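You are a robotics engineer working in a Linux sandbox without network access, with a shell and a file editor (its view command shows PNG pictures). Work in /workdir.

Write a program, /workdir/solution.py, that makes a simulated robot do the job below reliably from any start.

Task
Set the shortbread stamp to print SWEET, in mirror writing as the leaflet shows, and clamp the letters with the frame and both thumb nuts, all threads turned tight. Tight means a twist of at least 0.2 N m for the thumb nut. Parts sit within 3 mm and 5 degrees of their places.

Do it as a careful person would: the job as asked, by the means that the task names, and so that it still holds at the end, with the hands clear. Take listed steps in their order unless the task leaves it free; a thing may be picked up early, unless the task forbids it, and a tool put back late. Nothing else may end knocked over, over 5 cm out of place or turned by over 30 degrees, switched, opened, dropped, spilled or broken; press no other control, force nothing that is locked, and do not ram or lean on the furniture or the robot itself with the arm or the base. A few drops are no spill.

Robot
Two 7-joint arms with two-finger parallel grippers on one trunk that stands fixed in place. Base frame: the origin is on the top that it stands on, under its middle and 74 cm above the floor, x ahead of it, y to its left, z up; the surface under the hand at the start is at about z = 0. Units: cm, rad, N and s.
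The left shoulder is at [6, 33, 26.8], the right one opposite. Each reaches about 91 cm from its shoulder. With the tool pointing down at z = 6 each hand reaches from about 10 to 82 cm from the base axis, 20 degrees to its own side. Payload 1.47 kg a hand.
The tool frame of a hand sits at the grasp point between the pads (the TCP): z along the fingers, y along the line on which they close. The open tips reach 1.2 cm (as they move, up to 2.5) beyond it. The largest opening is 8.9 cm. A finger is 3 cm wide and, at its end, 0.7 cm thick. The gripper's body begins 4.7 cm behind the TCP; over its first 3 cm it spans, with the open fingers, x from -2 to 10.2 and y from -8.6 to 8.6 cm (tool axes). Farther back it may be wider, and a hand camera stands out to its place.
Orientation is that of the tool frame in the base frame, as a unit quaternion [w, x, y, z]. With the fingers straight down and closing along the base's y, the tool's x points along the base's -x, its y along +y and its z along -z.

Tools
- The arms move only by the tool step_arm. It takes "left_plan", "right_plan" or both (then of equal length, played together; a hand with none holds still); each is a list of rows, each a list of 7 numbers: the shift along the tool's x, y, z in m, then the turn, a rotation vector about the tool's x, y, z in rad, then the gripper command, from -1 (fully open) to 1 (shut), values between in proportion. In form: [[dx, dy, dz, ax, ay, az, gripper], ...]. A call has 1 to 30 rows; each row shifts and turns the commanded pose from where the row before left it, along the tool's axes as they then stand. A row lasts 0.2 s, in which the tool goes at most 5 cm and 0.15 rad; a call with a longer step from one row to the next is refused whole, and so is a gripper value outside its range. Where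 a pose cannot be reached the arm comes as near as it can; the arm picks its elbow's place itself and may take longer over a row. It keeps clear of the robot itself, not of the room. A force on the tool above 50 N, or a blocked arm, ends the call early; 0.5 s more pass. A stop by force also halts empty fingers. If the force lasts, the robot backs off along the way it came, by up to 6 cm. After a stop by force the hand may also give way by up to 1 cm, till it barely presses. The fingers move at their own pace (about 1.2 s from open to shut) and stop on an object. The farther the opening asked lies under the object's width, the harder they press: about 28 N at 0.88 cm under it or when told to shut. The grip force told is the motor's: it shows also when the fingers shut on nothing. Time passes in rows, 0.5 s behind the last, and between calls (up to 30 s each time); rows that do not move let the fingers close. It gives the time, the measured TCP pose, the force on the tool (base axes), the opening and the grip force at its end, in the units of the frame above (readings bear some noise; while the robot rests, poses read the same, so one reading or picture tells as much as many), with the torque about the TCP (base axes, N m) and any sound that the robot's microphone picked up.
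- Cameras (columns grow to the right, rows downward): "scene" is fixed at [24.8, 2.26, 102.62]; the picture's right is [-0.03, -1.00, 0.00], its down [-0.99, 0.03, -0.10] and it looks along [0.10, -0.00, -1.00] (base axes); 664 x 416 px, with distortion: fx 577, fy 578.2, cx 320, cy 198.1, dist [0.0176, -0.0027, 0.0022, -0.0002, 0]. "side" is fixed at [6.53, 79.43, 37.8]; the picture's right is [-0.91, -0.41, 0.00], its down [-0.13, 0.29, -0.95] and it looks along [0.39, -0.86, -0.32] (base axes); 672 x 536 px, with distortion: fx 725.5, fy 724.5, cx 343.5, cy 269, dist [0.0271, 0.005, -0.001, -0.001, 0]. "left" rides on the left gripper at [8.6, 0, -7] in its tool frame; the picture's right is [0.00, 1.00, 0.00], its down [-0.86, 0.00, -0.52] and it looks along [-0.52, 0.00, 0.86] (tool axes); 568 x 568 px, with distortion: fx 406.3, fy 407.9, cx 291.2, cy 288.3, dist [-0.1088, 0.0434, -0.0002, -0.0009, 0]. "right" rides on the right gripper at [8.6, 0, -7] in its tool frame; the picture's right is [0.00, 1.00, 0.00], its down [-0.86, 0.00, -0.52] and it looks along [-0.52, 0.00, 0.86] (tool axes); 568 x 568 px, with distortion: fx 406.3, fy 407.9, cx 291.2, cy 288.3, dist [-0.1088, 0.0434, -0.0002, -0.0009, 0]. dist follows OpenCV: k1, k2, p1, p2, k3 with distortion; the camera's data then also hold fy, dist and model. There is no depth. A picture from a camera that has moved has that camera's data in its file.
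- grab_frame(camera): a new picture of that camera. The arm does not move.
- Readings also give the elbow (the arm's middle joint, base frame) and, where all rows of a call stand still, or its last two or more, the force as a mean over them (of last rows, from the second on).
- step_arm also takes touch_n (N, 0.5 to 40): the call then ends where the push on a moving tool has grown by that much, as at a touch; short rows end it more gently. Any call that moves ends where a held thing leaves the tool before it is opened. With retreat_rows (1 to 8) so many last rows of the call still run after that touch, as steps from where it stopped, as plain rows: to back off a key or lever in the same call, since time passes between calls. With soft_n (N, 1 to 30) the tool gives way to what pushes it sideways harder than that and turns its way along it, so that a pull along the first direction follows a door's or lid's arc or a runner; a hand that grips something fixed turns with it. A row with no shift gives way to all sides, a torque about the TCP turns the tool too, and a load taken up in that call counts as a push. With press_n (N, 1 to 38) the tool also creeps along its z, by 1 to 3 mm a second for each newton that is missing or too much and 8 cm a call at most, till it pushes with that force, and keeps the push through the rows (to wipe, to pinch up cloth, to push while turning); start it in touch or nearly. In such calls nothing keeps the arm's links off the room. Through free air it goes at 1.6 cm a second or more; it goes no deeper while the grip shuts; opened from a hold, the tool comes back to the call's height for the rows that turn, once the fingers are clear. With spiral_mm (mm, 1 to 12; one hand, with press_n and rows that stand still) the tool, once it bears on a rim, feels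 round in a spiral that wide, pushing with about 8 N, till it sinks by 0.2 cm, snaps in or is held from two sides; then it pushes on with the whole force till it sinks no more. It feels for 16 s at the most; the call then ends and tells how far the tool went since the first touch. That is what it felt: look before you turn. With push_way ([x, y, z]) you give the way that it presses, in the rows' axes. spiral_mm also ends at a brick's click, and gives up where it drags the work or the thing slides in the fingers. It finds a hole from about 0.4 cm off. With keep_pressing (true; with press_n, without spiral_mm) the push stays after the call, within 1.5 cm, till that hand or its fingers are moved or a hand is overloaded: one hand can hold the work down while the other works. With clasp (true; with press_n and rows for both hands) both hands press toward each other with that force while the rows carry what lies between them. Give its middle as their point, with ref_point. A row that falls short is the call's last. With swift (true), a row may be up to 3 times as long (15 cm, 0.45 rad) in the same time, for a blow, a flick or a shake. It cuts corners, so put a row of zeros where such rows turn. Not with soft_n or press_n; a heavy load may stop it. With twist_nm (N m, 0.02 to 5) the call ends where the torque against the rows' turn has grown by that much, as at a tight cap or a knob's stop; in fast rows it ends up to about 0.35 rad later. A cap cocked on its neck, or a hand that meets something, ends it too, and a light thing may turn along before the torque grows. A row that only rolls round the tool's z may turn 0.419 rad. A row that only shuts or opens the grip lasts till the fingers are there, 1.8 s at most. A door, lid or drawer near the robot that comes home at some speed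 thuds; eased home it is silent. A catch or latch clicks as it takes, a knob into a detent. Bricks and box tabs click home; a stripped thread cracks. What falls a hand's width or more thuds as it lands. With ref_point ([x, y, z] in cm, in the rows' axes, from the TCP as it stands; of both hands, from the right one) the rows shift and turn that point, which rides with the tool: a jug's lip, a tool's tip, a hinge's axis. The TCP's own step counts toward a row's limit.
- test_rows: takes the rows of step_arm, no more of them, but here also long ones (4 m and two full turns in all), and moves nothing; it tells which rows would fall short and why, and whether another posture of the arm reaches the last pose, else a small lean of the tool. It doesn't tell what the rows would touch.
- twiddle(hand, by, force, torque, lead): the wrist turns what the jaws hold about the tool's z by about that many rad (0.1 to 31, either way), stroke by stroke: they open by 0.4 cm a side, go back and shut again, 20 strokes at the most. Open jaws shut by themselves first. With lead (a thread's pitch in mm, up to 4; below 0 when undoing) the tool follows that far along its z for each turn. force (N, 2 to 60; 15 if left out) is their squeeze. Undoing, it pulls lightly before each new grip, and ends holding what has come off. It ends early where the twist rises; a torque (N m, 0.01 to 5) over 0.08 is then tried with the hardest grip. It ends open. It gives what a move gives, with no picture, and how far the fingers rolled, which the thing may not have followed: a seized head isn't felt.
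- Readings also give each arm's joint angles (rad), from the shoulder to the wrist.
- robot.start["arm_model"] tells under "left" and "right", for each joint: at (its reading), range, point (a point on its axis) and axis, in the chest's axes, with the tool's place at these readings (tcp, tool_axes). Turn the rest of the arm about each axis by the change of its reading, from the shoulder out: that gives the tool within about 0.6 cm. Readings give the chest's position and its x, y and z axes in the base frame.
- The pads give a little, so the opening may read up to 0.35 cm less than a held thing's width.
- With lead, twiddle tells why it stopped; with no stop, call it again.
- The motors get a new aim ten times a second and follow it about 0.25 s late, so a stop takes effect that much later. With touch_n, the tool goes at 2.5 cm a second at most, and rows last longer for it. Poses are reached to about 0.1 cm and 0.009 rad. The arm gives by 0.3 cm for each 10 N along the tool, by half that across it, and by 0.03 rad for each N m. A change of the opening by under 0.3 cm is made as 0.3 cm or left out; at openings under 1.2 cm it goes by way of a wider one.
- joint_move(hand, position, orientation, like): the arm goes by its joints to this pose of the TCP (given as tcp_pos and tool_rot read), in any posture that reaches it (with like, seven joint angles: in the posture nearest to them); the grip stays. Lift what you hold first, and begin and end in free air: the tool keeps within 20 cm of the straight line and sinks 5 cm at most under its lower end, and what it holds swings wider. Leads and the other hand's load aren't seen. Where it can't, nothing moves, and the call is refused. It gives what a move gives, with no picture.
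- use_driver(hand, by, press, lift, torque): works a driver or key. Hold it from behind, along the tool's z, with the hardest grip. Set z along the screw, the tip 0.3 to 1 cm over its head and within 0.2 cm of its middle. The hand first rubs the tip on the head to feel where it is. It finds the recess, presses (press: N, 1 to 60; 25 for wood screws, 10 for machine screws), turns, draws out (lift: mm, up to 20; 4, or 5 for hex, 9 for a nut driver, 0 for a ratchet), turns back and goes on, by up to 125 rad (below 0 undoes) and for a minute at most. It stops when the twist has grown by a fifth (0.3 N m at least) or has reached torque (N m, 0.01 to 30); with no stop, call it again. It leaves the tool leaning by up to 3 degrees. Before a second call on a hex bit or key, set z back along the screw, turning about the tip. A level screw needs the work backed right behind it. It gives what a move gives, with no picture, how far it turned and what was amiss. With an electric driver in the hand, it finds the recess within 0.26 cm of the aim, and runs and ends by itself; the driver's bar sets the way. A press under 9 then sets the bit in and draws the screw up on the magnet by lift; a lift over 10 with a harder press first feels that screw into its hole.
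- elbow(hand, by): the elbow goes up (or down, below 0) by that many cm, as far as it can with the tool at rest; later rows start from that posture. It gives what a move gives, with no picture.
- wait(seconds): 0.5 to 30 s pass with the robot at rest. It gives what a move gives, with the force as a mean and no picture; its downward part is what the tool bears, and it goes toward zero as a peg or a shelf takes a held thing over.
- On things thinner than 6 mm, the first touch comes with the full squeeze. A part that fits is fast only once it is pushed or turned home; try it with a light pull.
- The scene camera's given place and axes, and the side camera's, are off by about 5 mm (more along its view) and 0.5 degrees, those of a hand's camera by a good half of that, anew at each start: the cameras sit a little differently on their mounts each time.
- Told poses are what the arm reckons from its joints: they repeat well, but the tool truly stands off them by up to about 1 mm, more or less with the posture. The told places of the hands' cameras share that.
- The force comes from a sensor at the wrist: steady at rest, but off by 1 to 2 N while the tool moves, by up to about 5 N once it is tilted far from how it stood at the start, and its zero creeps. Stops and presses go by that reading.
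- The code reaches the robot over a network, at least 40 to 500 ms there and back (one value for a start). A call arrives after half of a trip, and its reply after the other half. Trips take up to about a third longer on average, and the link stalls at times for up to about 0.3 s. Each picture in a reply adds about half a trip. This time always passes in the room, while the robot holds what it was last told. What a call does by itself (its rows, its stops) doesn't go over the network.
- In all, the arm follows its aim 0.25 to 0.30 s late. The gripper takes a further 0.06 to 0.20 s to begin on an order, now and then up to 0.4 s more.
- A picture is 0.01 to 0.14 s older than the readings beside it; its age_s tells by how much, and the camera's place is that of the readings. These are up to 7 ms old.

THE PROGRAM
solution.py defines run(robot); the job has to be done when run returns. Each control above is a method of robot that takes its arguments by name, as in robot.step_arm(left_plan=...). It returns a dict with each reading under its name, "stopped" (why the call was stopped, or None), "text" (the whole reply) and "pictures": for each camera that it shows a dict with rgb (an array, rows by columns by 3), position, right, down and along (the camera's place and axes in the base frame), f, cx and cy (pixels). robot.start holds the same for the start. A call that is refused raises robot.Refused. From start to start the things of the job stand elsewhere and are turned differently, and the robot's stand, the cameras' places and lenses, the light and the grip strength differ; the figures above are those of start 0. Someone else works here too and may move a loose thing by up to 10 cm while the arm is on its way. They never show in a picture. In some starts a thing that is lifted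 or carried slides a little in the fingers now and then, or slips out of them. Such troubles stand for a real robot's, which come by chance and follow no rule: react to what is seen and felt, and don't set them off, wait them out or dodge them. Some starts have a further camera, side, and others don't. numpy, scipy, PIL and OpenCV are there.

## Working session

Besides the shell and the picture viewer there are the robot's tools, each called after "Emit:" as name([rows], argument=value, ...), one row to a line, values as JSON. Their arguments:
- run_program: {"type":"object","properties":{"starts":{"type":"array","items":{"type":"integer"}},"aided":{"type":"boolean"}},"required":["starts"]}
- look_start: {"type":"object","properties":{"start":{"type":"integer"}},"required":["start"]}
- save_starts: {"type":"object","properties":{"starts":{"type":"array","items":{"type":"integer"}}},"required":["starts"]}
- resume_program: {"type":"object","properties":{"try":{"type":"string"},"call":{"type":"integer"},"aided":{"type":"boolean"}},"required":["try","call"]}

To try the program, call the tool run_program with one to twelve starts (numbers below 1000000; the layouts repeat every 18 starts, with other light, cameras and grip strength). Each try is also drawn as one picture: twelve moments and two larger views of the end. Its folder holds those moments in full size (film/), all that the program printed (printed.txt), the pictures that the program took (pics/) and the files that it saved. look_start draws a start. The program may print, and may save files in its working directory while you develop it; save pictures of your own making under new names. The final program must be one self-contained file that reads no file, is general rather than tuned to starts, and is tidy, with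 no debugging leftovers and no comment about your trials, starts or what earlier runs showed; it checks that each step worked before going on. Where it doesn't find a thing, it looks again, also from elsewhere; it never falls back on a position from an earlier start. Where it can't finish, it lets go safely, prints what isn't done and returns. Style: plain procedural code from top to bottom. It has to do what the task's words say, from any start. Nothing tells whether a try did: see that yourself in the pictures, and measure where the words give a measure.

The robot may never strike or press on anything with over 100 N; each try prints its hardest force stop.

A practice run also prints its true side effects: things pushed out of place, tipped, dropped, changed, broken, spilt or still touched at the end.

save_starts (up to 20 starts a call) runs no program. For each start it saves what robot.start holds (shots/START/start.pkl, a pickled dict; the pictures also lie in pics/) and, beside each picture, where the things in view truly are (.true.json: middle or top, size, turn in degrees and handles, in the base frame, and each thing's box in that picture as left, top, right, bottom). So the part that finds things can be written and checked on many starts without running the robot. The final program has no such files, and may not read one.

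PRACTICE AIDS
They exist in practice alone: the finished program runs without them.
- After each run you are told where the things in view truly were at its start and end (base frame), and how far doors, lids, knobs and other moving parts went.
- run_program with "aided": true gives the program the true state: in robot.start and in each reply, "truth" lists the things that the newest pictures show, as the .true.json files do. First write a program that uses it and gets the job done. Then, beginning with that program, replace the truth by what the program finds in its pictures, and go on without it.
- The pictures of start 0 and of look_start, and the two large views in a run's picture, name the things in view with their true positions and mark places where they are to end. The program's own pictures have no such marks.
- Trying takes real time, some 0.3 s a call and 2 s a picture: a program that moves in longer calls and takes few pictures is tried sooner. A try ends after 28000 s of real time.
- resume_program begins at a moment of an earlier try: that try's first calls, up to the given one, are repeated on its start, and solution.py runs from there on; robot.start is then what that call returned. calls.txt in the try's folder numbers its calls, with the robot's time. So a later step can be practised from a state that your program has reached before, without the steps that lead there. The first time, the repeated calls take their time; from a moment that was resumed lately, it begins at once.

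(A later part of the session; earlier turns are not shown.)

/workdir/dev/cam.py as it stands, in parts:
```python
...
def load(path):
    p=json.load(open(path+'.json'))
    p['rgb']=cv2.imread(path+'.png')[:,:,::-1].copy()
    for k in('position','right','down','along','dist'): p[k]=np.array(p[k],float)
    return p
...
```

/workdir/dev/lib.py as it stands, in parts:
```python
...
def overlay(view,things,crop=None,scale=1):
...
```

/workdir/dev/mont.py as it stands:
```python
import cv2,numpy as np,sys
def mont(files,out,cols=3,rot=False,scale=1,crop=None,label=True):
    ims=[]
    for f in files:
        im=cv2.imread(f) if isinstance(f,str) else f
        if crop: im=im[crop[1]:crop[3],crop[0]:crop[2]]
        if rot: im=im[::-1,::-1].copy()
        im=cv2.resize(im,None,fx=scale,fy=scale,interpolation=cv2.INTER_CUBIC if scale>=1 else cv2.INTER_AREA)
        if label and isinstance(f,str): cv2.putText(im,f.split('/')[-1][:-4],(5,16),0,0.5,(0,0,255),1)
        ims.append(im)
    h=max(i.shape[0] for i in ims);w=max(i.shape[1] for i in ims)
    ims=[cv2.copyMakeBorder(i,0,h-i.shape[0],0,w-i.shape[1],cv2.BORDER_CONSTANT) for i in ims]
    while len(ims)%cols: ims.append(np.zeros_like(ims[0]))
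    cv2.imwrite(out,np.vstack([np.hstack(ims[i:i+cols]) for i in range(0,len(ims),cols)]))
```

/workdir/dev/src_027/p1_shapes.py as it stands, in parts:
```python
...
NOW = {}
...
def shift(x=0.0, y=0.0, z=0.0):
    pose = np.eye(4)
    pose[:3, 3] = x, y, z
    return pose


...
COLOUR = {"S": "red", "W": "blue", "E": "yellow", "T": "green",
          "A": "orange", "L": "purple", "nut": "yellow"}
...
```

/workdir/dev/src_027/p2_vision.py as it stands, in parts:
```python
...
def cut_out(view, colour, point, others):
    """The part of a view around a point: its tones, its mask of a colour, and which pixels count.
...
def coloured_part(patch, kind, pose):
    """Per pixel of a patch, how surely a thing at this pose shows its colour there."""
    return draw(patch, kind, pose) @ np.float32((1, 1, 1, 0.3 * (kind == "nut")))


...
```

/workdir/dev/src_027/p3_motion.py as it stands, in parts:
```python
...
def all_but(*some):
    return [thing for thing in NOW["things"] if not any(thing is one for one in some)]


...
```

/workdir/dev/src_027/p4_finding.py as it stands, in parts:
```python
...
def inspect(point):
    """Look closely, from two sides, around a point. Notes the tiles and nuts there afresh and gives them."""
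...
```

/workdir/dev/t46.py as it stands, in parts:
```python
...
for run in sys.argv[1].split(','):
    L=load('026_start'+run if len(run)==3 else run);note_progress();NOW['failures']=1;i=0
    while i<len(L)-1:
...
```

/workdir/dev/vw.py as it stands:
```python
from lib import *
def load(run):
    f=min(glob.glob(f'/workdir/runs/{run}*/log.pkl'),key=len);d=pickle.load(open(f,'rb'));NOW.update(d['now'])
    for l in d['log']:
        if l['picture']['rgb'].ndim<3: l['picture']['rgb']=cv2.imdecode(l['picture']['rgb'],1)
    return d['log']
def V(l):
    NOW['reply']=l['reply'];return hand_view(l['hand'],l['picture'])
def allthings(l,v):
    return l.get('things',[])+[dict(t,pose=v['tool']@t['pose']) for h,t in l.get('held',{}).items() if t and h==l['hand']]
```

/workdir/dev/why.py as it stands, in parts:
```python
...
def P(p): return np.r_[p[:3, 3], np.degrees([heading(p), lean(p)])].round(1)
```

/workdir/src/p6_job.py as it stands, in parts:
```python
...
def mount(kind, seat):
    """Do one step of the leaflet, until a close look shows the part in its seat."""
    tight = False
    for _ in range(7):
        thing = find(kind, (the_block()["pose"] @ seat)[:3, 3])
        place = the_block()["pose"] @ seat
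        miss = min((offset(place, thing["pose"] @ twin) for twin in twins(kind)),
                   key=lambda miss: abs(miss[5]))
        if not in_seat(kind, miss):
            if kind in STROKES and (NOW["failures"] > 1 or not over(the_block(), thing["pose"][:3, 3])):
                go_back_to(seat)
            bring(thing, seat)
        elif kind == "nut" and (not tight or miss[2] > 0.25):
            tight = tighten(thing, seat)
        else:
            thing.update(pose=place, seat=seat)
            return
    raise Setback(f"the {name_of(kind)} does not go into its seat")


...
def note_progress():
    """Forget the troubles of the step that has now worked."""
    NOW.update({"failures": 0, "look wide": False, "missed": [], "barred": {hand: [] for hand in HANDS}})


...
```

Emit:
run_program(starts=[800,801,802,803,804,805,806,807,808,809,810,811])

```text
start 800: the program ran to its end; ended at 1098 s after 550 calls; force stops 0; side effects: none; picture: runs/027_start800/film.png
truly, at the start (base frame, cm): stamp block middle [36.2, 11.2, 2.7], turned 5.0 degrees; red letter tile middle [34.2, 24.9, 1.4], turned -124.0 degrees; blue letter tile middle [34.2, 47.2, 1.4], turned -113.0 degrees; yellow letter tile middle [49.9, 49.2, 2.2], turned 5.0 degrees; yellow letter tile middle [41.1, 21.8, 2.2], turned -160.0 degrees; green letter tile middle [32.3, 30.6, 1.4], turned -160.0 degrees; letter frame middle [49.5, -1.5, 2.3], turned -90.0 degrees; thumb nut middle [45.8, 19.7, 1.4], turned -40.0 degrees; thumb nut middle [43.2, -11.7, 1.4], turned -166.0 degrees; purple letter tile middle [49.3, 43.5, 2.2], turned 0.0 degrees; stamp leaflet middle [62.9, 20.0, 13.3], turned -90.0 degrees; orange letter tile middle [40.8, 49.0, 2.2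], turned -90.0 degrees; teal work board middle [45.3, 20.0, 1.0], turned -90.0 degrees
truly, at the end (base frame, cm): stamp block middle [33.4, 7.7, 2.0], turned -90.0 degrees; red letter tile middle [33.4, 3.8, 3.0], turned -90.0 degrees; blue letter tile middle [33.4, 5.7, 3.0], turned -90.0 degrees; yellow letter tile middle [33.5, 9.6, 3.0], turned -90.0 degrees; yellow letter tile middle [33.5, 7.7, 3.0], turned -90.0 degrees; green letter tile middle [33.5, 11.6, 3.0], turned -91.0 degrees; letter frame middle [33.5, 7.6, 2.7], turned -90.0 degrees; thumb nut middle [33.5, 15.5, 3.4], turned -42.0 degrees; thumb nut middle [33.4, -0.1, 3.4], turned -142.0 degrees; orange letter tile middle [40.8, 49.0, 2.2], turned -90.0 degrees; purple letter tile middle [49.3, 43.5, 2.2], turned 0.0 degrees
Looking again: the E tile is not where it was.
The stamp is set to print SWEET; the frame is on and both nuts are tight.

start 801: the program ran to its end; ended at 1861 s after 797 calls; force stops 0; side effects: none; picture: runs/027_start801/film.png
truly, at the start (base frame, cm): stamp block middle [37.3, 15.0, 2.8], turned -90.0 degrees; red letter tile middle [33.6, 27.7, 2.2], turned 20.0 degrees; blue letter tile middle [35.9, 47.5, 2.2], turned -16.0 degrees; yellow letter tile middle [41.5, 45.7, 2.2], turned 77.0 degrees; yellow letter tile middle [30.1, 17.6, 0.8], turned 2.0 degrees; green letter tile middle [44.3, 16.3, 2.2], turned 85.0 degrees; letter frame middle [44.5, -6.5, 2.3], turned -90.0 degrees; thumb nut middle [39.9, -19.8, 0.6], turned 17.0 degrees; thumb nut middle [33.7, -18.6, 1.1], turned -11.0 degrees; stamp leaflet middle [57.9, 15.0, 13.3], turned -90.0 degrees; purple letter tile middle [44.3, 38.5, 2.2], turned 0.0 degrees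; orange letter tile middle [35.8, 44.0, 2.2], turned -90.0 degrees; teal work board middle [40.3, 15.0, 1.0], turned -90.0 degrees
truly, at the end (base frame, cm): stamp block middle [37.4, 15.1, 2.8], turned -91.0 degrees; red letter tile middle [37.3, 11.2, 3.8], turned 89.0 degrees; blue letter tile middle [37.3, 13.1, 3.8], turned -91.0 degrees; yellow letter tile middle [37.4, 17.0, 3.8], turned -91.0 degrees; yellow letter tile middle [37.4, 15.0, 3.8], turned -91.0 degrees; green letter tile middle [37.4, 18.9, 3.8], turned -91.0 degrees; letter frame middle [37.4, 15.2, 3.4], turned -91.0 degrees; thumb nut middle [37.5, 22.9, 4.2], turned 138.0 degrees; thumb nut middle [37.2, 7.3, 4.2], turned -137.0 degrees; orange letter tile middle [35.8, 44.0, 2.2], turned -90.0 degrees; purple letter tile middle [44.3, 38.5, 2.2], turned 0.0 degrees
Looking again: the S tile is not where it was.
Looking again: the E tile slipped out of the fingers.
Looking again: the nut slipped out of the fingers.
The stamp is set to print SWEET; the frame is on and both nuts are tight.

start 802: the program ran to its end; ended at 1404 s after 614 calls; force stops 0; side effects: none; picture: runs/027_start802/film.png
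truly, at the start (base frame, cm): stamp block middle [39.9, 14.7, 2.8], turned -9.0 degrees; red letter tile middle [48.6, 26.9, 2.2], turned -150.0 degrees; blue letter tile middle [45.2, 46.3, 2.2], turned 14.0 degrees; yellow letter tile middle [30.4, 28.7, 1.4], turned 57.0 degrees; yellow letter tile middle [34.1, 21.1, 0.8], turned 176.0 degrees; green letter tile middle [38.6, 54.7, 1.4], turned 2.0 degrees; letter frame middle [49.5, -1.5, 2.3], turned -90.0 degrees; thumb nut middle [42.4, -4.6, 1.4], turned 116.0 degrees; thumb nut middle [37.3, 4.7, 1.4], turned -110.0 degrees; purple letter tile middle [49.3, 43.5, 2.2], turned 0.0 degrees; orange letter tile middle [40.8, 49.0, 2.2], turned -90.0 degrees; stamp leaflet middle [62.9, 20.0, 13.3], turned -90.0 degrees; teal work board middle [45.3, 20.0, 1.0], turned -90.0 degrees
truly, at the end (base frame, cm): stamp block middle [42.3, 18.3, 2.8], turned -90.0 degrees; red letter tile middle [42.3, 14.4, 3.8], turned 90.0 degrees; blue letter tile middle [42.3, 16.4, 3.8], turned -90.0 degrees; yellow letter tile middle [42.3, 18.3, 3.8], turned -90.0 degrees; yellow letter tile middle [42.4, 20.3, 3.8], turned -90.0 degrees; green letter tile middle [42.4, 22.2, 3.8], turned -91.0 degrees; letter frame middle [42.3, 18.4, 3.4], turned -90.0 degrees; thumb nut middle [42.4, 26.1, 4.2], turned 142.0 degrees; thumb nut middle [42.3, 10.5, 4.2], turned -113.0 degrees; orange letter tile middle [40.8, 49.0, 2.2], turned -90.0 degrees; purple letter tile middle [49.3, 43.5, 2.2], turned 0.0 degrees
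Looking again: the E tile is not where it was.
The stamp is set to print SWEET; the frame is on and both nuts are tight.

start 803: the program ran to its end; ended at 1122 s after 559 calls; force stops 0; side effects: none; picture: runs/027_start803/film.png
truly, at the start (base frame, cm): stamp block middle [38.3, 8.4, 2.8], turned -1.0 degrees; red letter tile middle [45.3, 23.1, 2.2], turned 58.0 degrees; blue letter tile middle [31.3, 42.1, 1.4], turned 129.0 degrees; yellow letter tile middle [57.9, 38.1, 0.8], turned 61.0 degrees; yellow letter tile middle [34.8, 22.7, 0.8], turned 142.0 degrees; green letter tile middle [30.6, 23.1, 1.4], turned -89.0 degrees; letter frame middle [49.5, -11.5, 2.3], turned -90.0 degrees; thumb nut middle [41.1, -16.4, 1.4], turned 7.0 degrees; thumb nut middle [38.4, -25.0, 0.6], turned 158.0 degrees; stamp leaflet middle [62.9, 10.0, 13.3], turned -90.0 degrees; teal work board middle [45.3, 10.0, 1.0], turned -90.0 degrees; purple letter tile middle [49.3, 33.5, 2.2], turned 0.0 degrees; orange letter tile middle [40.8, 39.0, 2.2], turned -90.0 degrees
truly, at the end (base frame, cm): stamp block middle [40.6, 6.0, 2.8], turned -90.0 degrees; red letter tile middle [40.7, 2.1, 3.8], turned 90.0 degrees; blue letter tile middle [40.6, 4.0, 3.8], turned -90.0 degrees; yellow letter tile middle [40.6, 7.9, 3.8], turned -89.0 degrees; yellow letter tile middle [40.6, 6.0, 3.8], turned -90.0 degrees; green letter tile middle [40.6, 9.9, 3.8], turned -89.0 degrees; letter frame middle [40.7, 5.9, 3.4], turned -89.0 degrees; thumb nut middle [40.7, -1.8, 4.3], turned 42.0 degrees; thumb nut middle [40.6, 13.8, 4.2], turned -169.0 degrees; orange letter tile middle [40.8, 39.0, 2.2], turned -90.0 degrees; purple letter tile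 middle [49.3, 33.5, 2.2], turned 0.0 degrees
The stamp is set to print SWEET; the frame is on and both nuts are tight.

start 804: the program ran to its end; ended at 1121 s after 492 calls; force stops 0; side effects: none; picture: runs/027_start804/film.png
truly, at the start (base frame, cm): stamp block middle [36.5, 7.9, 2.7], turned -18.0 degrees; red letter tile middle [31.2, 16.9, 1.4], turned 10.0 degrees; blue letter tile middle [42.0, 34.1, 2.2], turned 51.0 degrees; yellow letter tile middle [50.7, 52.1, 1.4], turned 172.0 degrees; yellow letter tile middle [33.1, 24.2, 1.4], turned -54.0 degrees; green letter tile middle [45.4, 28.0, 2.2], turned -136.0 degrees; letter frame middle [49.7, -8.3, 2.3], turned -90.0 degrees; thumb nut middle [43.0, -15.7, 1.4], turned 171.0 degrees; thumb nut middle [41.0, -10.4, 1.4], turned 129.0 degrees; purple letter tile middle [49.9, 36.7, 2.2], turned 0.0 degrees; orange letter tile middle [41.4, 42.2, 2.2], turned -90.0 degrees; teal work board middle [45.7, 13.2, 1.0], turned -90.0 degrees; stamp leaflet middle [63.3, 13.1, 13.3], turned -90.0 degrees
truly, at the end (base frame, cm): stamp block middle [40.4, 9.1, 2.8], turned 89.0 degrees; red letter tile middle [40.3, 5.2, 3.8], turned 89.0 degrees; blue letter tile middle [40.3, 7.2, 3.8], turned -91.0 degrees; yellow letter tile middle [40.4, 11.0, 3.8], turned -91.0 degrees; yellow letter tile middle [40.4, 9.1, 3.8], turned -91.0 degrees; green letter tile middle [40.5, 13.0, 3.8], turned -91.0 degrees; letter frame middle [40.3, 9.1, 3.4], turned -91.0 degrees; thumb nut middle [40.5, 16.9, 4.2], turned -169.0 degrees; thumb nut middle [40.3, 1.3, 4.2], turned 128.0 degrees; orange letter tile middle [41.4, 42.2, 2.2], turned -90.0 degrees; purple letter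 tile middle [49.9, 36.7, 2.2], turned 0.0 degrees
The stamp is set to print SWEET; the frame is on and both nuts are tight.

start 805: the program ran to its end; ended at 1365 s after 665 calls; force stops 0; side effects: none; picture: runs/027_start805/film.png
truly, at the start (base frame, cm): stamp block middle [40.0, 11.2, 2.8], turned -172.0 degrees; red letter tile middle [36.2, 34.0, 1.4], turned 13.0 degrees; blue letter tile middle [36.2, 48.4, 1.4], turned 155.0 degrees; yellow letter tile middle [35.8, 26.8, 0.8], turned 10.0 degrees; yellow letter tile middle [30.5, 19.0, 1.4], turned -111.0 degrees; green letter tile middle [49.6, 54.2, 1.4], turned 58.0 degrees; letter frame middle [49.8, -7.3, 2.3], turned -90.0 degrees; thumb nut middle [44.7, -8.4, 1.4], turned -109.0 degrees; thumb nut middle [40.9, -0.1, 1.4], turned 100.0 degrees; orange letter tile middle [41.1, 43.3, 2.2], turned -90.0 degrees; purple letter tile middle [49.6, 37.7, 2.2], turned 0.0 degrees; teal work board middle [45.6, 14.3, 1.0], turned -90.0 degrees; stamp leaflet middle [63.2, 14.2, 13.3], turned -90.0 degrees
truly, at the end (base frame, cm): stamp block middle [44.6, 16.2, 2.8], turned 89.0 degrees; red letter tile middle [44.5, 12.3, 3.8], turned 89.0 degrees; blue letter tile middle [44.5, 14.2, 3.8], turned -91.0 degrees; yellow letter tile middle [44.6, 16.2, 3.8], turned -91.0 degrees; yellow letter tile middle [44.6, 18.1, 3.8], turned -91.0 degrees; green letter tile middle [44.6, 20.1, 3.8], turned -91.0 degrees; letter frame middle [44.5, 16.2, 3.4], turned -91.0 degrees; thumb nut middle [44.7, 24.0, 4.2], turned -79.0 degrees; thumb nut middle [44.5, 8.4, 4.3], turned 107.0 degrees; orange letter tile middle [41.1, 43.3, 2.2], turned -90.0 degrees; purple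 letter tile middle [49.6, 37.7, 2.2], turned 0.0 degrees
Looking again: the W tile slipped out of the fingers.
Looking again: the T tile slipped out of the fingers.
The stamp is set to print SWEET; the frame is on and both nuts are tight.

start 806: the program ran to its end; ended at 1139 s after 575 calls; force stops 0; side effects: none; picture: runs/027_start806/film.png
truly, at the start (base frame, cm): stamp block middle [30.8, 18.4, 2.5], turned -85.0 degrees; red letter tile middle [27.5, 39.1, 1.4], turned -140.0 degrees; blue letter tile middle [41.0, 50.6, 2.2], turned -132.0 degrees; yellow letter tile middle [27.4, 43.8, 1.4], turned -126.0 degrees; yellow letter tile middle [28.7, 41.4, 0.8], turned 174.0 degrees; green letter tile middle [38.7, 24.1, 2.2], turned -126.0 degrees; letter frame middle [44.5, -1.5, 2.3], turned -90.0 degrees; thumb nut middle [37.9, 13.6, 1.4], turned 129.0 degrees; thumb nut middle [39.4, 5.4, 1.4], turned -172.0 degrees; orange letter tile middle [35.8, 49.0, 2.2], turned -90.0 degrees; stamp leaflet middle [57.9, 20.0, 13.3], turned -90.0 degrees; purple letter tile middle [44.3, 43.5, 2.2], turned 0.0 degrees; teal work board middle [40.3, 20.0, 1.0], turned -90.0 degrees
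truly, at the end (base frame, cm): stamp block middle [27.6, 7.7, 2.0], turned -91.0 degrees; red letter tile middle [27.6, 3.8, 3.0], turned 89.0 degrees; blue letter tile middle [27.6, 5.8, 3.0], turned -91.0 degrees; yellow letter tile middle [27.7, 9.7, 3.0], turned -91.0 degrees; yellow letter tile middle [27.7, 7.7, 3.0], turned -91.0 degrees; green letter tile middle [27.7, 11.6, 3.0], turned -91.0 degrees; letter frame middle [27.6, 7.7, 2.7], turned -90.0 degrees; thumb nut middle [27.7, 15.5, 3.4], turned 125.0 degrees; thumb nut middle [27.6, -0.1, 3.5], turned -146.0 degrees; orange letter tile middle [35.8, 49.0, 2.2], turned -90.0 degrees; purple letter tile middle [44.3, 43.5, 2.2], turned 0.0 degrees; teal work board middle [40.3, 20.0, 1.0], turned -90.0 degrees
The stamp is set to print SWEET; the frame is on and both nuts are tight.

start 807: the program ran to its end; ended at 1186 s after 603 calls; force stops 0; side effects: none; picture: runs/027_start807/film.png
truly, at the start (base frame, cm): stamp block middle [36.1, 7.9, 2.6], turned 1.0 degrees; red letter tile middle [30.8, 25.3, 1.4], turned -73.0 degrees; blue letter tile middle [43.5, 45.6, 1.4], turned -109.0 degrees; yellow letter tile middle [41.8, 19.9, 2.2], turned 19.0 degrees; yellow letter tile middle [36.1, 44.9, 1.4], turned -78.0 degrees; green letter tile middle [35.9, 19.8, 1.7], turned 53.0 degrees; letter frame middle [50.3, -13.3, 2.3], turned -89.0 degrees; thumb nut middle [43.6, -5.4, 1.4], turned 110.0 degrees; thumb nut middle [37.4, -19.0, 1.0], turned -23.0 degrees; orange letter tile middle [40.7, 37.0, 2.2], turned -89.0 degrees; purple letter tile middle [49.3, 31.7, 2.2], turned 1.0 degrees; teal work board middle [45.7, 8.1, 1.0], turned -89.0 degrees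; stamp leaflet middle [63.4, 8.5, 13.3], turned -89.0 degrees
truly, at the end (base frame, cm): stamp block middle [33.8, 3.6, 2.0], turned 91.0 degrees; red letter tile middle [33.8, -0.3, 3.0], turned -89.0 degrees; blue letter tile middle [33.8, 1.7, 3.0], turned -90.0 degrees; yellow letter tile middle [33.8, 3.7, 3.0], turned -89.0 degrees; yellow letter tile middle [33.8, 5.6, 3.0], turned -90.0 degrees; green letter tile middle [33.8, 7.5, 3.0], turned -89.0 degrees; letter frame middle [33.8, 3.7, 2.7], turned -89.0 degrees; thumb nut middle [33.9, -4.2, 3.4], turned 106.0 degrees; thumb nut middle [33.7, 11.4, 3.4], turned -26.0 degrees; orange letter tile middle [40.7, 37.0, 2.2], turned -89.0 degrees; purple letter tile middle [49.3, 31.7, 2.2], turned 1.0 degrees
Looking again: the E tile slipped out of the fingers.
The stamp is set to print SWEET; the frame is on and both nuts are tight.

start 808: the program ran to its end; ended at 986 s after 493 calls; force stops 0; side effects: none; picture: runs/027_start808/film.png
truly, at the start (base frame, cm): stamp block middle [42.3, 10.0, 2.8], turned -90.0 degrees; red letter tile middle [31.6, 16.8, 1.4], turned -51.0 degrees; blue letter tile middle [47.7, 14.1, 2.2], turned 169.0 degrees; yellow letter tile middle [35.8, 34.1, 1.4], turned -68.0 degrees; yellow letter tile middle [37.9, 44.4, 1.4], turned -172.0 degrees; green letter tile middle [32.1, 21.6, 1.4], turned -7.0 degrees; letter frame middle [49.5, -11.5, 2.3], turned -90.0 degrees; thumb nut middle [47.6, 0.7, 1.4], turned -97.0 degrees; thumb nut middle [43.3, -11.7, 1.4], turned -88.0 degrees; stamp leaflet middle [62.9, 10.0, 13.3], turned -90.0 degrees; teal work board middle [45.3, 10.0, 1.0], turned -90.0 degrees; orange letter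 tile middle [40.8, 39.0, 2.2], turned -90.0 degrees; purple letter tile middle [49.3, 33.5, 2.2], turned 0.0 degrees
truly, at the end (base frame, cm): stamp block middle [42.3, 10.2, 2.8], turned -90.0 degrees; red letter tile middle [42.3, 6.4, 3.8], turned 90.0 degrees; blue letter tile middle [42.3, 8.3, 3.8], turned -90.0 degrees; yellow letter tile middle [42.3, 10.3, 3.8], turned -90.0 degrees; yellow letter tile middle [42.3, 12.2, 3.8], turned -90.0 degrees; green letter tile middle [42.3, 14.1, 3.8], turned -91.0 degrees; letter frame middle [42.3, 10.3, 3.4], turned -90.0 degrees; thumb nut middle [42.2, 2.4, 4.2], turned -105.0 degrees; thumb nut middle [42.4, 18.0, 4.2], turned -64.0 degrees; orange letter tile middle [40.8, 39.0, 2.2], turned -90.0 degrees; purple letter tile middle [49.3, 33.5, 2.2], turned 0.0 degrees
The stamp is set to print SWEET; the frame is on and both nuts are tight.

start 809: the program ran to its end; ended at 1240 s after 591 calls; force stops 0; side effects: none; picture: runs/027_start809/film.png
truly, at the start (base frame, cm): stamp block middle [38.9, -19.8, 2.8], turned 22.0 degrees; red letter tile middle [50.4, -5.1, 2.2], turned -108.0 degrees; blue letter tile middle [45.9, -6.3, 2.2], turned 153.0 degrees; yellow letter tile middle [41.6, 14.9, 1.4], turned 172.0 degrees; yellow letter tile middle [46.0, -1.4, 2.2], turned 153.0 degrees; green letter tile middle [51.3, 10.2, 2.2], turned 169.0 degrees; letter frame middle [49.5, -41.5, 2.3], turned -90.0 degrees; thumb nut middle [36.0, -41.0, 0.9], turned 109.0 degrees; thumb nut middle [40.8, -53.9, 1.0], turned 17.0 degrees; purple letter tile middle [49.3, 3.5, 2.2], turned 0.0 degrees; orange letter tile middle [40.8, 9.0, 2.2], turned -90.0 degrees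; stamp leaflet middle [62.9, -20.0, 13.3], turned -90.0 degrees; teal work board middle [45.3, -20.0, 1.0], turned -90.0 degrees
truly, at the end (base frame, cm): stamp block middle [39.8, -22.0, 2.8], turned -91.0 degrees; red letter tile middle [39.8, -25.9, 3.8], turned -91.0 degrees; blue letter tile middle [39.8, -23.9, 3.8], turned -90.0 degrees; yellow letter tile middle [39.8, -20.1, 3.8], turned -91.0 degrees; yellow letter tile middle [39.8, -22.0, 3.8], turned -91.0 degrees; green letter tile middle [39.8, -18.1, 3.8], turned -91.0 degrees; letter frame middle [39.8, -22.0, 3.4], turned -91.0 degrees; thumb nut middle [39.7, -29.8, 4.2], turned 75.0 degrees; thumb nut middle [39.9, -14.2, 4.2], turned -76.0 degrees
The stamp is set to print SWEET; the frame is on and both nuts are tight.

start 810: the program ran to its end; ended at 1283 s after 590 calls; force stops 0; side effects: none; picture: runs/027_start810/film.png
truly, at the start (base frame, cm): stamp block middle [47.1, -1.6, 2.8], turned -97.0 degrees; red letter tile middle [32.5, 11.2, 1.4], turned -153.0 degrees; blue letter tile middle [45.6, 14.6, 2.2], turned -26.0 degrees; yellow letter tile middle [42.7, 34.6, 1.4], turned 113.0 degrees; yellow letter tile middle [38.6, 22.3, 2.2], turned -153.0 degrees; green letter tile middle [35.1, 11.6, 0.8], turned -12.0 degrees; letter frame middle [50.0, -22.4, 2.3], turned -90.0 degrees; thumb nut middle [42.0, -22.8, 1.4], turned 29.0 degrees; thumb nut middle [35.9, -30.9, 0.6], turned -123.0 degrees; purple letter tile middle [49.7, 22.6, 2.2], turned 0.0 degrees; teal work board middle [45.7, -0.9, 1.0], turned -90.0 degrees; orange letter tile middle [41.2, 28.1, 2.2], turned -90.0 degrees; stamp leaflet middle [63.4, -0.9, 13.3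], turned -90.0 degrees
truly, at the end (base frame, cm): stamp block middle [47.0, -1.4, 2.8], turned -97.0 degrees; red letter tile middle [46.6, -5.3, 3.8], turned 83.0 degrees; blue letter tile middle [46.8, -3.3, 3.8], turned -97.0 degrees; yellow letter tile middle [47.3, 0.6, 3.8], turned -96.0 degrees; yellow letter tile middle [47.1, -1.4, 3.8], turned -96.0 degrees; green letter tile middle [47.5, 2.5, 3.8], turned -97.0 degrees; letter frame middle [47.0, -1.3, 3.4], turned -97.0 degrees; thumb nut middle [46.1, -9.1, 4.2], turned 48.0 degrees; thumb nut middle [48.0, 6.4, 4.2], turned 72.0 degrees; orange letter tile middle [41.2, 28.1, 2.2], turned -90.0 degrees
The stamp is set to print SWEET; the frame is on and both nuts are tight.

start 811: the program ran to its end; ended at 1344 s after 684 calls; force stops 0; side effects: none; picture: runs/027_start811/film.png
truly, at the start (base frame, cm): stamp block middle [39.7, 13.3, 2.8], turned 73.0 degrees; red letter tile middle [50.4, 51.3, 2.2], turned 115.0 degrees; blue letter tile middle [32.9, 38.0, 1.4], turned -158.0 degrees; yellow letter tile middle [31.1, 22.5, 1.4], turned 31.0 degrees; yellow letter tile middle [39.4, 45.5, 2.2], turned 119.0 degrees; green letter tile middle [40.9, 60.7, 1.4], turned -83.0 degrees; letter frame middle [49.5, -1.5, 2.3], turned -90.0 degrees; thumb nut middle [48.6, 16.1, 1.4], turned 20.0 degrees; thumb nut middle [42.1, -0.5, 1.4], turned 143.0 degrees; orange letter tile middle [40.8, 49.0, 2.2], turned -90.0 degrees; stamp leaflet middle [62.9, 20.0, 13.3], turned -90.0 degrees; purple letter tile middle [49.3, 43.5, 2.2], turned 0.0 degrees; teal work board middle [45.3, 20.0, 1.0], turned -90.0 degrees
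truly, at the end (base frame, cm): stamp block middle [39.7, 16.1, 2.8], turned 90.0 degrees; red letter tile middle [39.8, 12.2, 3.8], turned 90.0 degrees; blue letter tile middle [39.7, 14.2, 3.8], turned -90.0 degrees; yellow letter tile middle [39.7, 16.1, 3.8], turned -89.0 degrees; yellow letter tile middle [39.7, 18.1, 3.8], turned -89.0 degrees; green letter tile middle [39.7, 20.0, 3.8], turned -90.0 degrees; letter frame middle [39.7, 16.0, 3.4], turned -90.0 degrees; thumb nut middle [39.6, 23.9, 4.2], turned 9.0 degrees; thumb nut middle [39.8, 8.3, 4.2], turned 140.0 degrees; orange letter tile middle [40.8, 49.0, 2.2], turned -90.0 degrees; purple letter tile middle [49.3, 43.5, 2.2], turned 0.0 degrees
Looking again: the W tile slipped out of the fingers.
Looking again: the W tile is not where it was.
Looking again: the W tile slipped out of the fingers.
The stamp is set to print SWEET; the frame is on and both nuts are tight.
```

View /workdir/runs/027_start809/film.png

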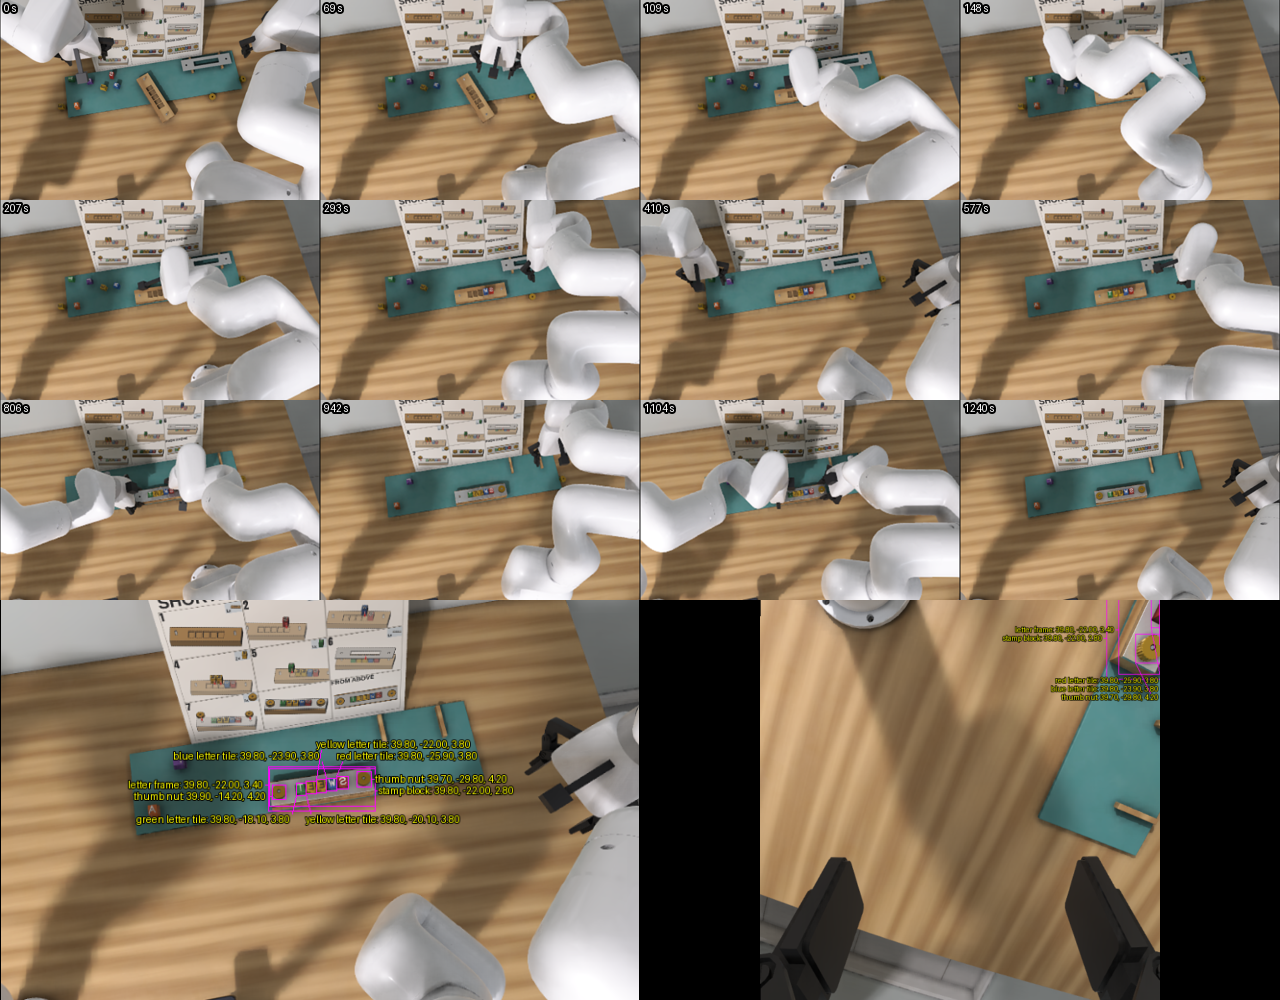

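```bash
cd /workdir; ls runs/027_start809 runs/027_start809/film; ls runs/027_start809/pics | head -30; ls runs/027_start809/pics | wc -l; ls dev/*.png | head -50
```

```text
runs/027_start809:
calls.txt
film
film.png
pics
printed.txt
solution.py

runs/027_start809/film:
00_0s.png
01_69s.png
02_109s.png
03_148s.png
04_207s.png
05_293s.png
06_410s.png
07_577s.png
08_806s.png
09_942s.png
10_1104s.png
11_1240s.png
000_left.json
000_left.png
000_right.json
000_right.png
000_scene.json
000_scene.png
000_side.json
000_side.png
007_left.json
007_left.png
011_left.json
011_left.png
014_left.json
014_left.png
019_right.json
019_right.png
023_right.json
023_right.png
027_right.json
027_right.png
031_right.json
031_right.png
037_right.json
037_right.png
048_right.json
048_right.png
060_right.json
060_right.png
063_right.json
063_right.png
170
dev/m1.png
dev/m2.png
```

```bash
cd /workdir && python - <<'E'
import glob,cv2,numpy as np
fs=sorted(glob.glob('runs/027_start809/pics/*.png'))
print(fs[-8:], fs[4:14])
ims=[cv2.imread(f) for f in [fs[-1],fs[-2],fs[-12],fs[7]]]
ims=[cv2.resize(i,(760,760),interpolation=cv2.INTER_CUBIC) for i in ims]
cv2.imwrite('dev/m1.png',np.vstack([np.hstack(ims[:2]),np.hstack(ims[2:])]))
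E
```

```text
['runs/027_start809/pics/529_right.png', 'runs/027_start809/pics/535_left.png', 'runs/027_start809/pics/544_left.png', 'runs/027_start809/pics/555_right.png', 'runs/027_start809/pics/558_right.png', 'runs/027_start809/pics/569_left.png', 'runs/027_start809/pics/641_right.png', 'runs/027_start809/pics/644_right.png'] ['runs/027_start809/pics/007_left.png', 'runs/027_start809/pics/011_left.png', 'runs/027_start809/pics/014_left.png', 'runs/027_start809/pics/019_right.png', 'runs/027_start809/pics/023_right.png', 'runs/027_start809/pics/027_right.png', 'runs/027_start809/pics/031_right.png', 'runs/027_start809/pics/037_right.png', 'runs/027_start809/pics/048_right.png', 'runs/027_start809/pics/060_right.png']
```

View /workdir/dev/m1.png

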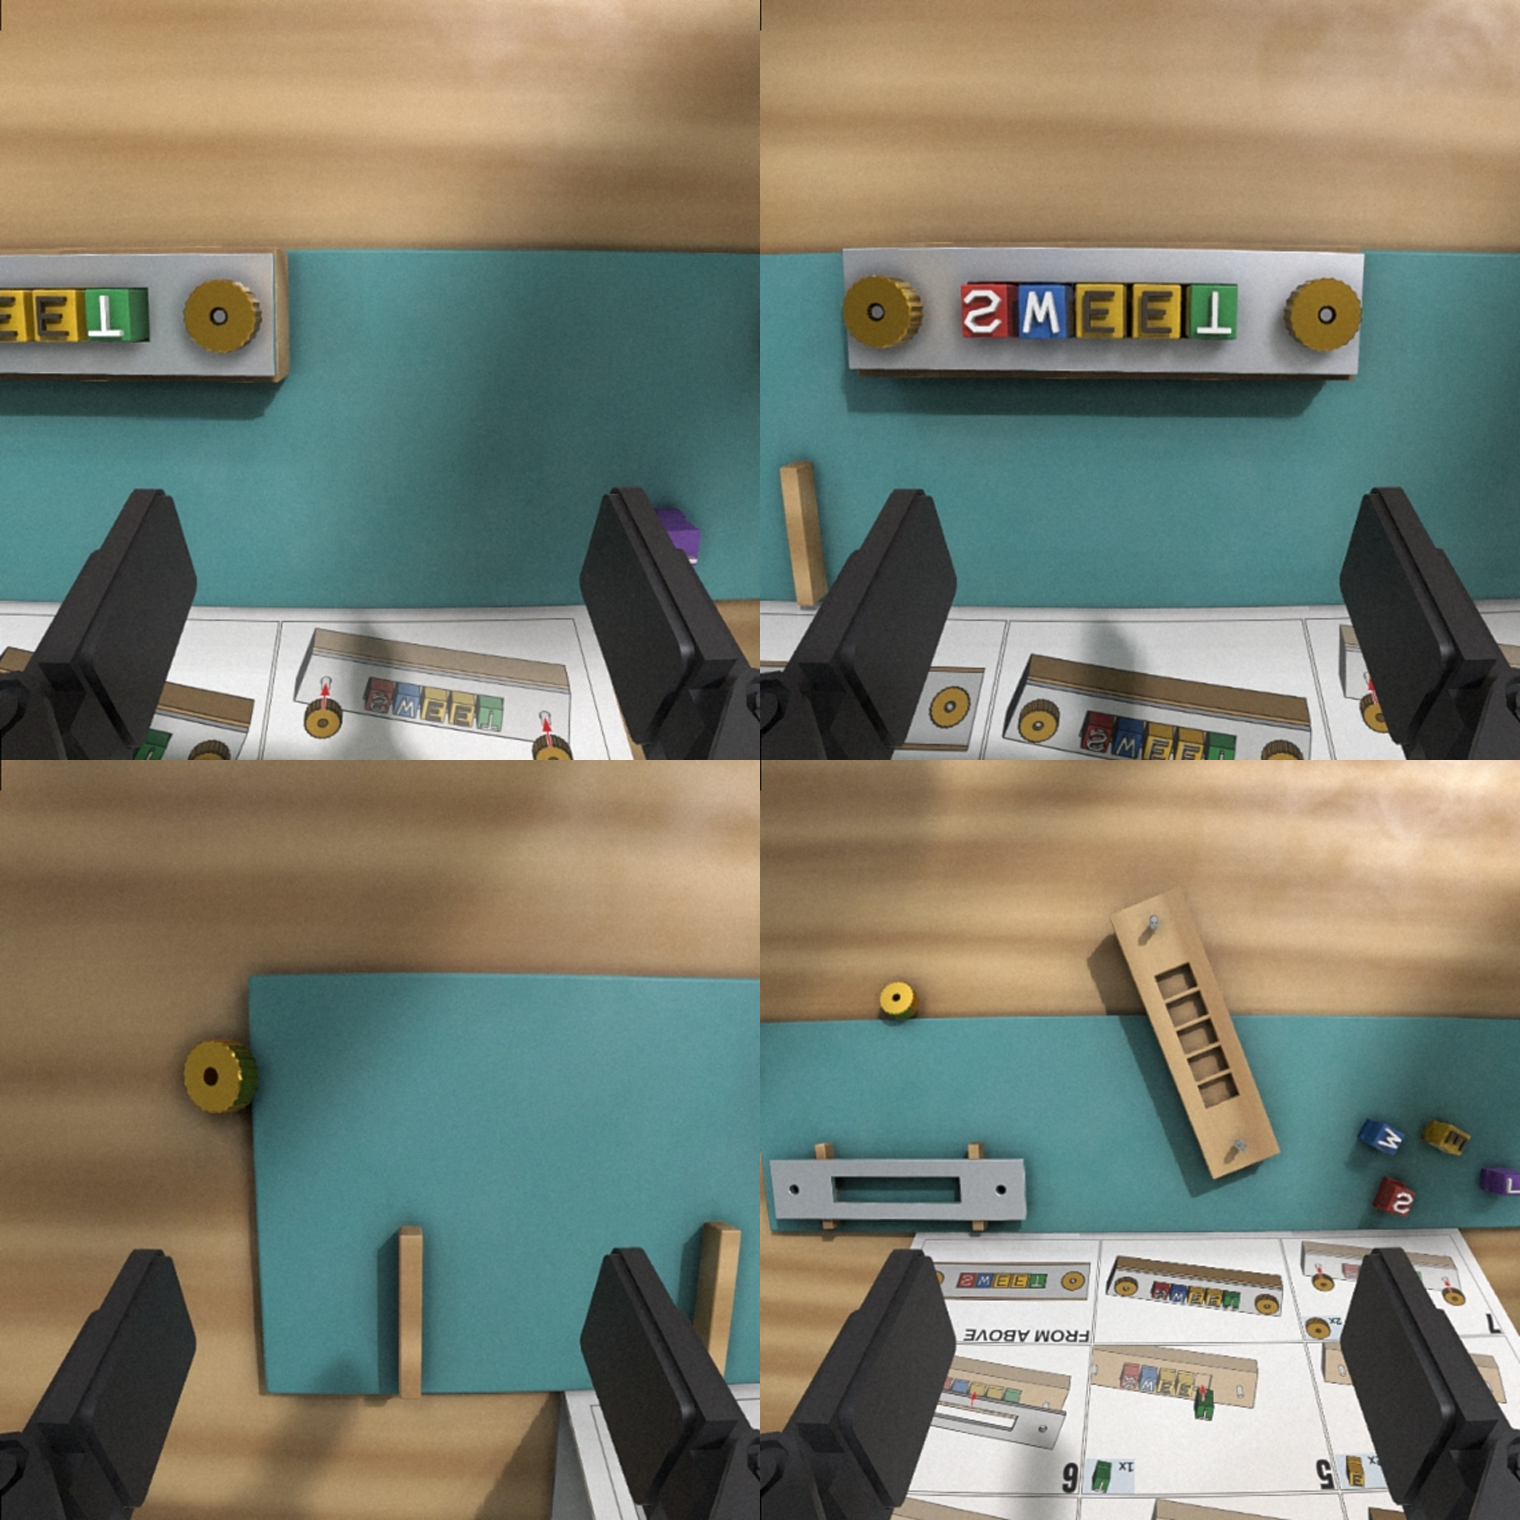

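```bash
cd /workdir && cp solution.py dev/solution_027.py && cd dev && cat lib.py why.py t45.py t40.py && time python t46.py 764 b && time python t46.py 752 b
```

```text
import glob,pickle,json,time,sys
exec(''.join(open(f).read() for f in sorted(glob.glob('/workdir/src/p*.py'))))
from mont import mont
np.set_printoptions(suppress=True,precision=3,linewidth=200)
def tool_of(r,h):
    w,x,y,z=r[h+'_tool_rot'];T=shift(*r[h+'_tcp_pos']);T[:3,:3]=Rotation.from_quat([x,y,z,w]).as_matrix();return T
def overlay(view,things,crop=None,scale=1):
    im=np.uint8(view['rgb'].clip(0,255))[:,:,::-1]
    o=np.zeros(2)
    if crop is not None:
        c,r=crop;o=np.round(project(view,c))-r
        im=cv2.warpAffine(im,np.float32([[1,0,-o[0]],[0,1,-o[1]]]),(2*r,2*r))
    im=cv2.resize(im,None,fx=scale,fy=scale,interpolation=cv2.INTER_CUBIC)
    for t in things:
        k,T=t['kind'],t['pose'];X=carry(T,EDGES[k][:,:3])
        if k in STROKES: X=np.vstack([X]+[carry(T,line((*a,1.4),(*b,1.4),4)[:,:3]) for s in STROKES[k] for a,b in zip(s,s[1:])])
        X=X[~hidden(T@BOXES[k],view['pose'][:3,3],X)]
        for u in (project(view,X)-o+.5)*scale-.5: cv2.circle(im,(int(round(u[0])),int(round(u[1]))),1 if scale>2 else 0,(255,0,255),-1)
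    return im
from vw import *
def why(hand,T):
    j=posture(hand,T)
    if j is None: return 'no IK'
    tool, points, _ = arm_chain(hand, j)
    forearm = np.linspace(points[5], points[3], 6)
    centres = np.vstack([carry(tool, HAND_BALLS[:, :3]), forearm]);radii = np.r_[HAND_BALLS[:, 3], np.full(len(forearm), 6.5)]
    low = np.vstack([ground()] + [solid_boxes(thing) for thing in NOW["things"]])
    return j.round(2),np.round([(distances(low, centres) - radii).min() - 0.7,(distances(furniture(), centres) - radii).min() - 1.0,(distances(rest_of_robot(hand), centres) - radii)[:len(HAND_BALLS) + 1].min()],1)
def P(p): return np.r_[p[:3, 3], np.degrees([heading(p), lean(p)])].round(1)
from why import *
L=load(sys.argv[1]);k=sys.argv[2];ims=[]
for i in map(int,sys.argv[3:]):
    l=L[i];v=V(l);nxt=next(m for m in L[i+1:]+[l] if m['tag']!=l['tag'] or m is l)
    b=[t for t in l['things'] if t['kind']=='block'][0]
    ts=[t for t in nxt['things'] if t['kind']==k]
    im=overlay(v,ts,(carry(b['pose'],(2,0,.6)),100),2);cv2.putText(im,str(i),(5,20),0,.7,(0,0,255),2);ims.append(im)
    print(i,[(t['centre'],t['yaw'],t['tilt']) for t in l['truth'] if t['name'].startswith(COLOUR[k])],[P(t['pose']) for t in ts])
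mont(ims,'m1.png',4)
from why import *
ims=[]
L=load(sys.argv[1])
for i in sys.argv[2:]:
    ims.append(L[int(i)]['picture']['rgb'][:,:,::-1].copy())
mont(ims,'m1.png',4,scale=.7)
764 28 W [ 33.1   6.    2.1 -86.2  10.1] [33.2, 5.7, 3.7] -90.0 30 1.62 0.22
764 30 W [ 33.2   5.7   3.5 -85.9  26.2] [33.2, 5.7, 3.7] -90.0 30 0.17 0.1
764 39 W [ 33.2   5.7   3.8 -89.5  29.5] [33.2, 5.7, 3.7] -90.0 30 0.09 0.07
764 41 W [ 33.2   5.7   3.7 -90.6  28.9] [33.2, 5.7, 3.7] -90.0 30 0.04 0.05
14 [0.226 2.833 0.134] [0.174 3.169 0.202]
752 32 W [ 28.2  13.7   3.3 -88.6  39.8] [28.2, 13.9, 3.5] -90.0 28 0.29 0.21
752 42 W [28.2 13.8  3.3 89.4 35.1] [28.2, 13.9, 3.5] -90.0 28 0.24 0.18
11 [0.152 2.359 0.138] [0.235 7.127 0.183]
real	0m45.944s
user	0m45.901s
sys	0m0.222s

real	0m40.907s
user	0m41.029s
sys	0m0.180s
```

```bash
cd /workdir/dev && cat > t50.py <<'E'
"""Replay a close look and overlay result + truth pose."""
from why import *
import lib
G=vars(lib)
ims=[]
for spec in sys.argv[2:]:
    run,i=spec.split(':');i=int(i)
    L=load('026_start'+run if len(run)==3 else run);note_progress();NOW['failures']=1
    l=L[i];NOW['things']=[dict(t) for t in l['things']];NOW['held']=l['held'];vs=[V(l),V(L[i+1])]
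    mid=shift(*(vs[0]['tool'][:3,3]+vs[1]['tool'][:3,3])/2);mid[:3,:3]=vs[0]['tool'][:3,:3]
    point=(mid@shift(8.6-.39*19,0,.92*19-7))[:3,3]
    G['look_at']=lambda *a:vs
    ts=[t for t in inspect(point) if t['kind']==sys.argv[1]]
    for t in ts:
        print(spec,P(t['pose']),t['misfit'],[(x['centre'],x['yaw'],x['tilt']) for x in l['truth'] if x['name'].startswith(COLOUR[t['kind']])])
        for v in vs:
            ims.append(overlay(v,[t],(t['pose'][:3,3],60),3))
            p=cut_out(v,COLOUR[t['kind']],t['pose'][:3,3],all_but(t))
            im=np.uint8(255*np.dstack([p['mask'],coloured_part(p,t['kind'],t['pose']),1-p['counts']]).clip(0,1))
            ims.append(cv2.resize(im,(360,360),interpolation=cv2.INTER_NEAREST))
mont(ims,'m1.png',4)
E
python t50.py W 764:28 764:30 752:32 752:42
```

```text
764:28 [ 33.1   6.    2.1 -86.2  10.1] 0.22311379900316167 [([33.2, 5.7, 3.7], -90.0, 30)]
764:30 [ 33.2   5.7   3.5 -85.9  26.2] 0.09512959768407617 [([33.2, 5.7, 3.7], -90.0, 30)]
752:32 [ 28.2  13.7   3.3 -88.6  39.8] 0.2070346506446318 [([28.2, 13.9, 3.5], -90.0, 28)]
752:42 [28.2 13.8  3.3 89.4 35.1] 0.18266310882132775 [([28.2, 13.9, 3.5], -90.0, 28)]
```

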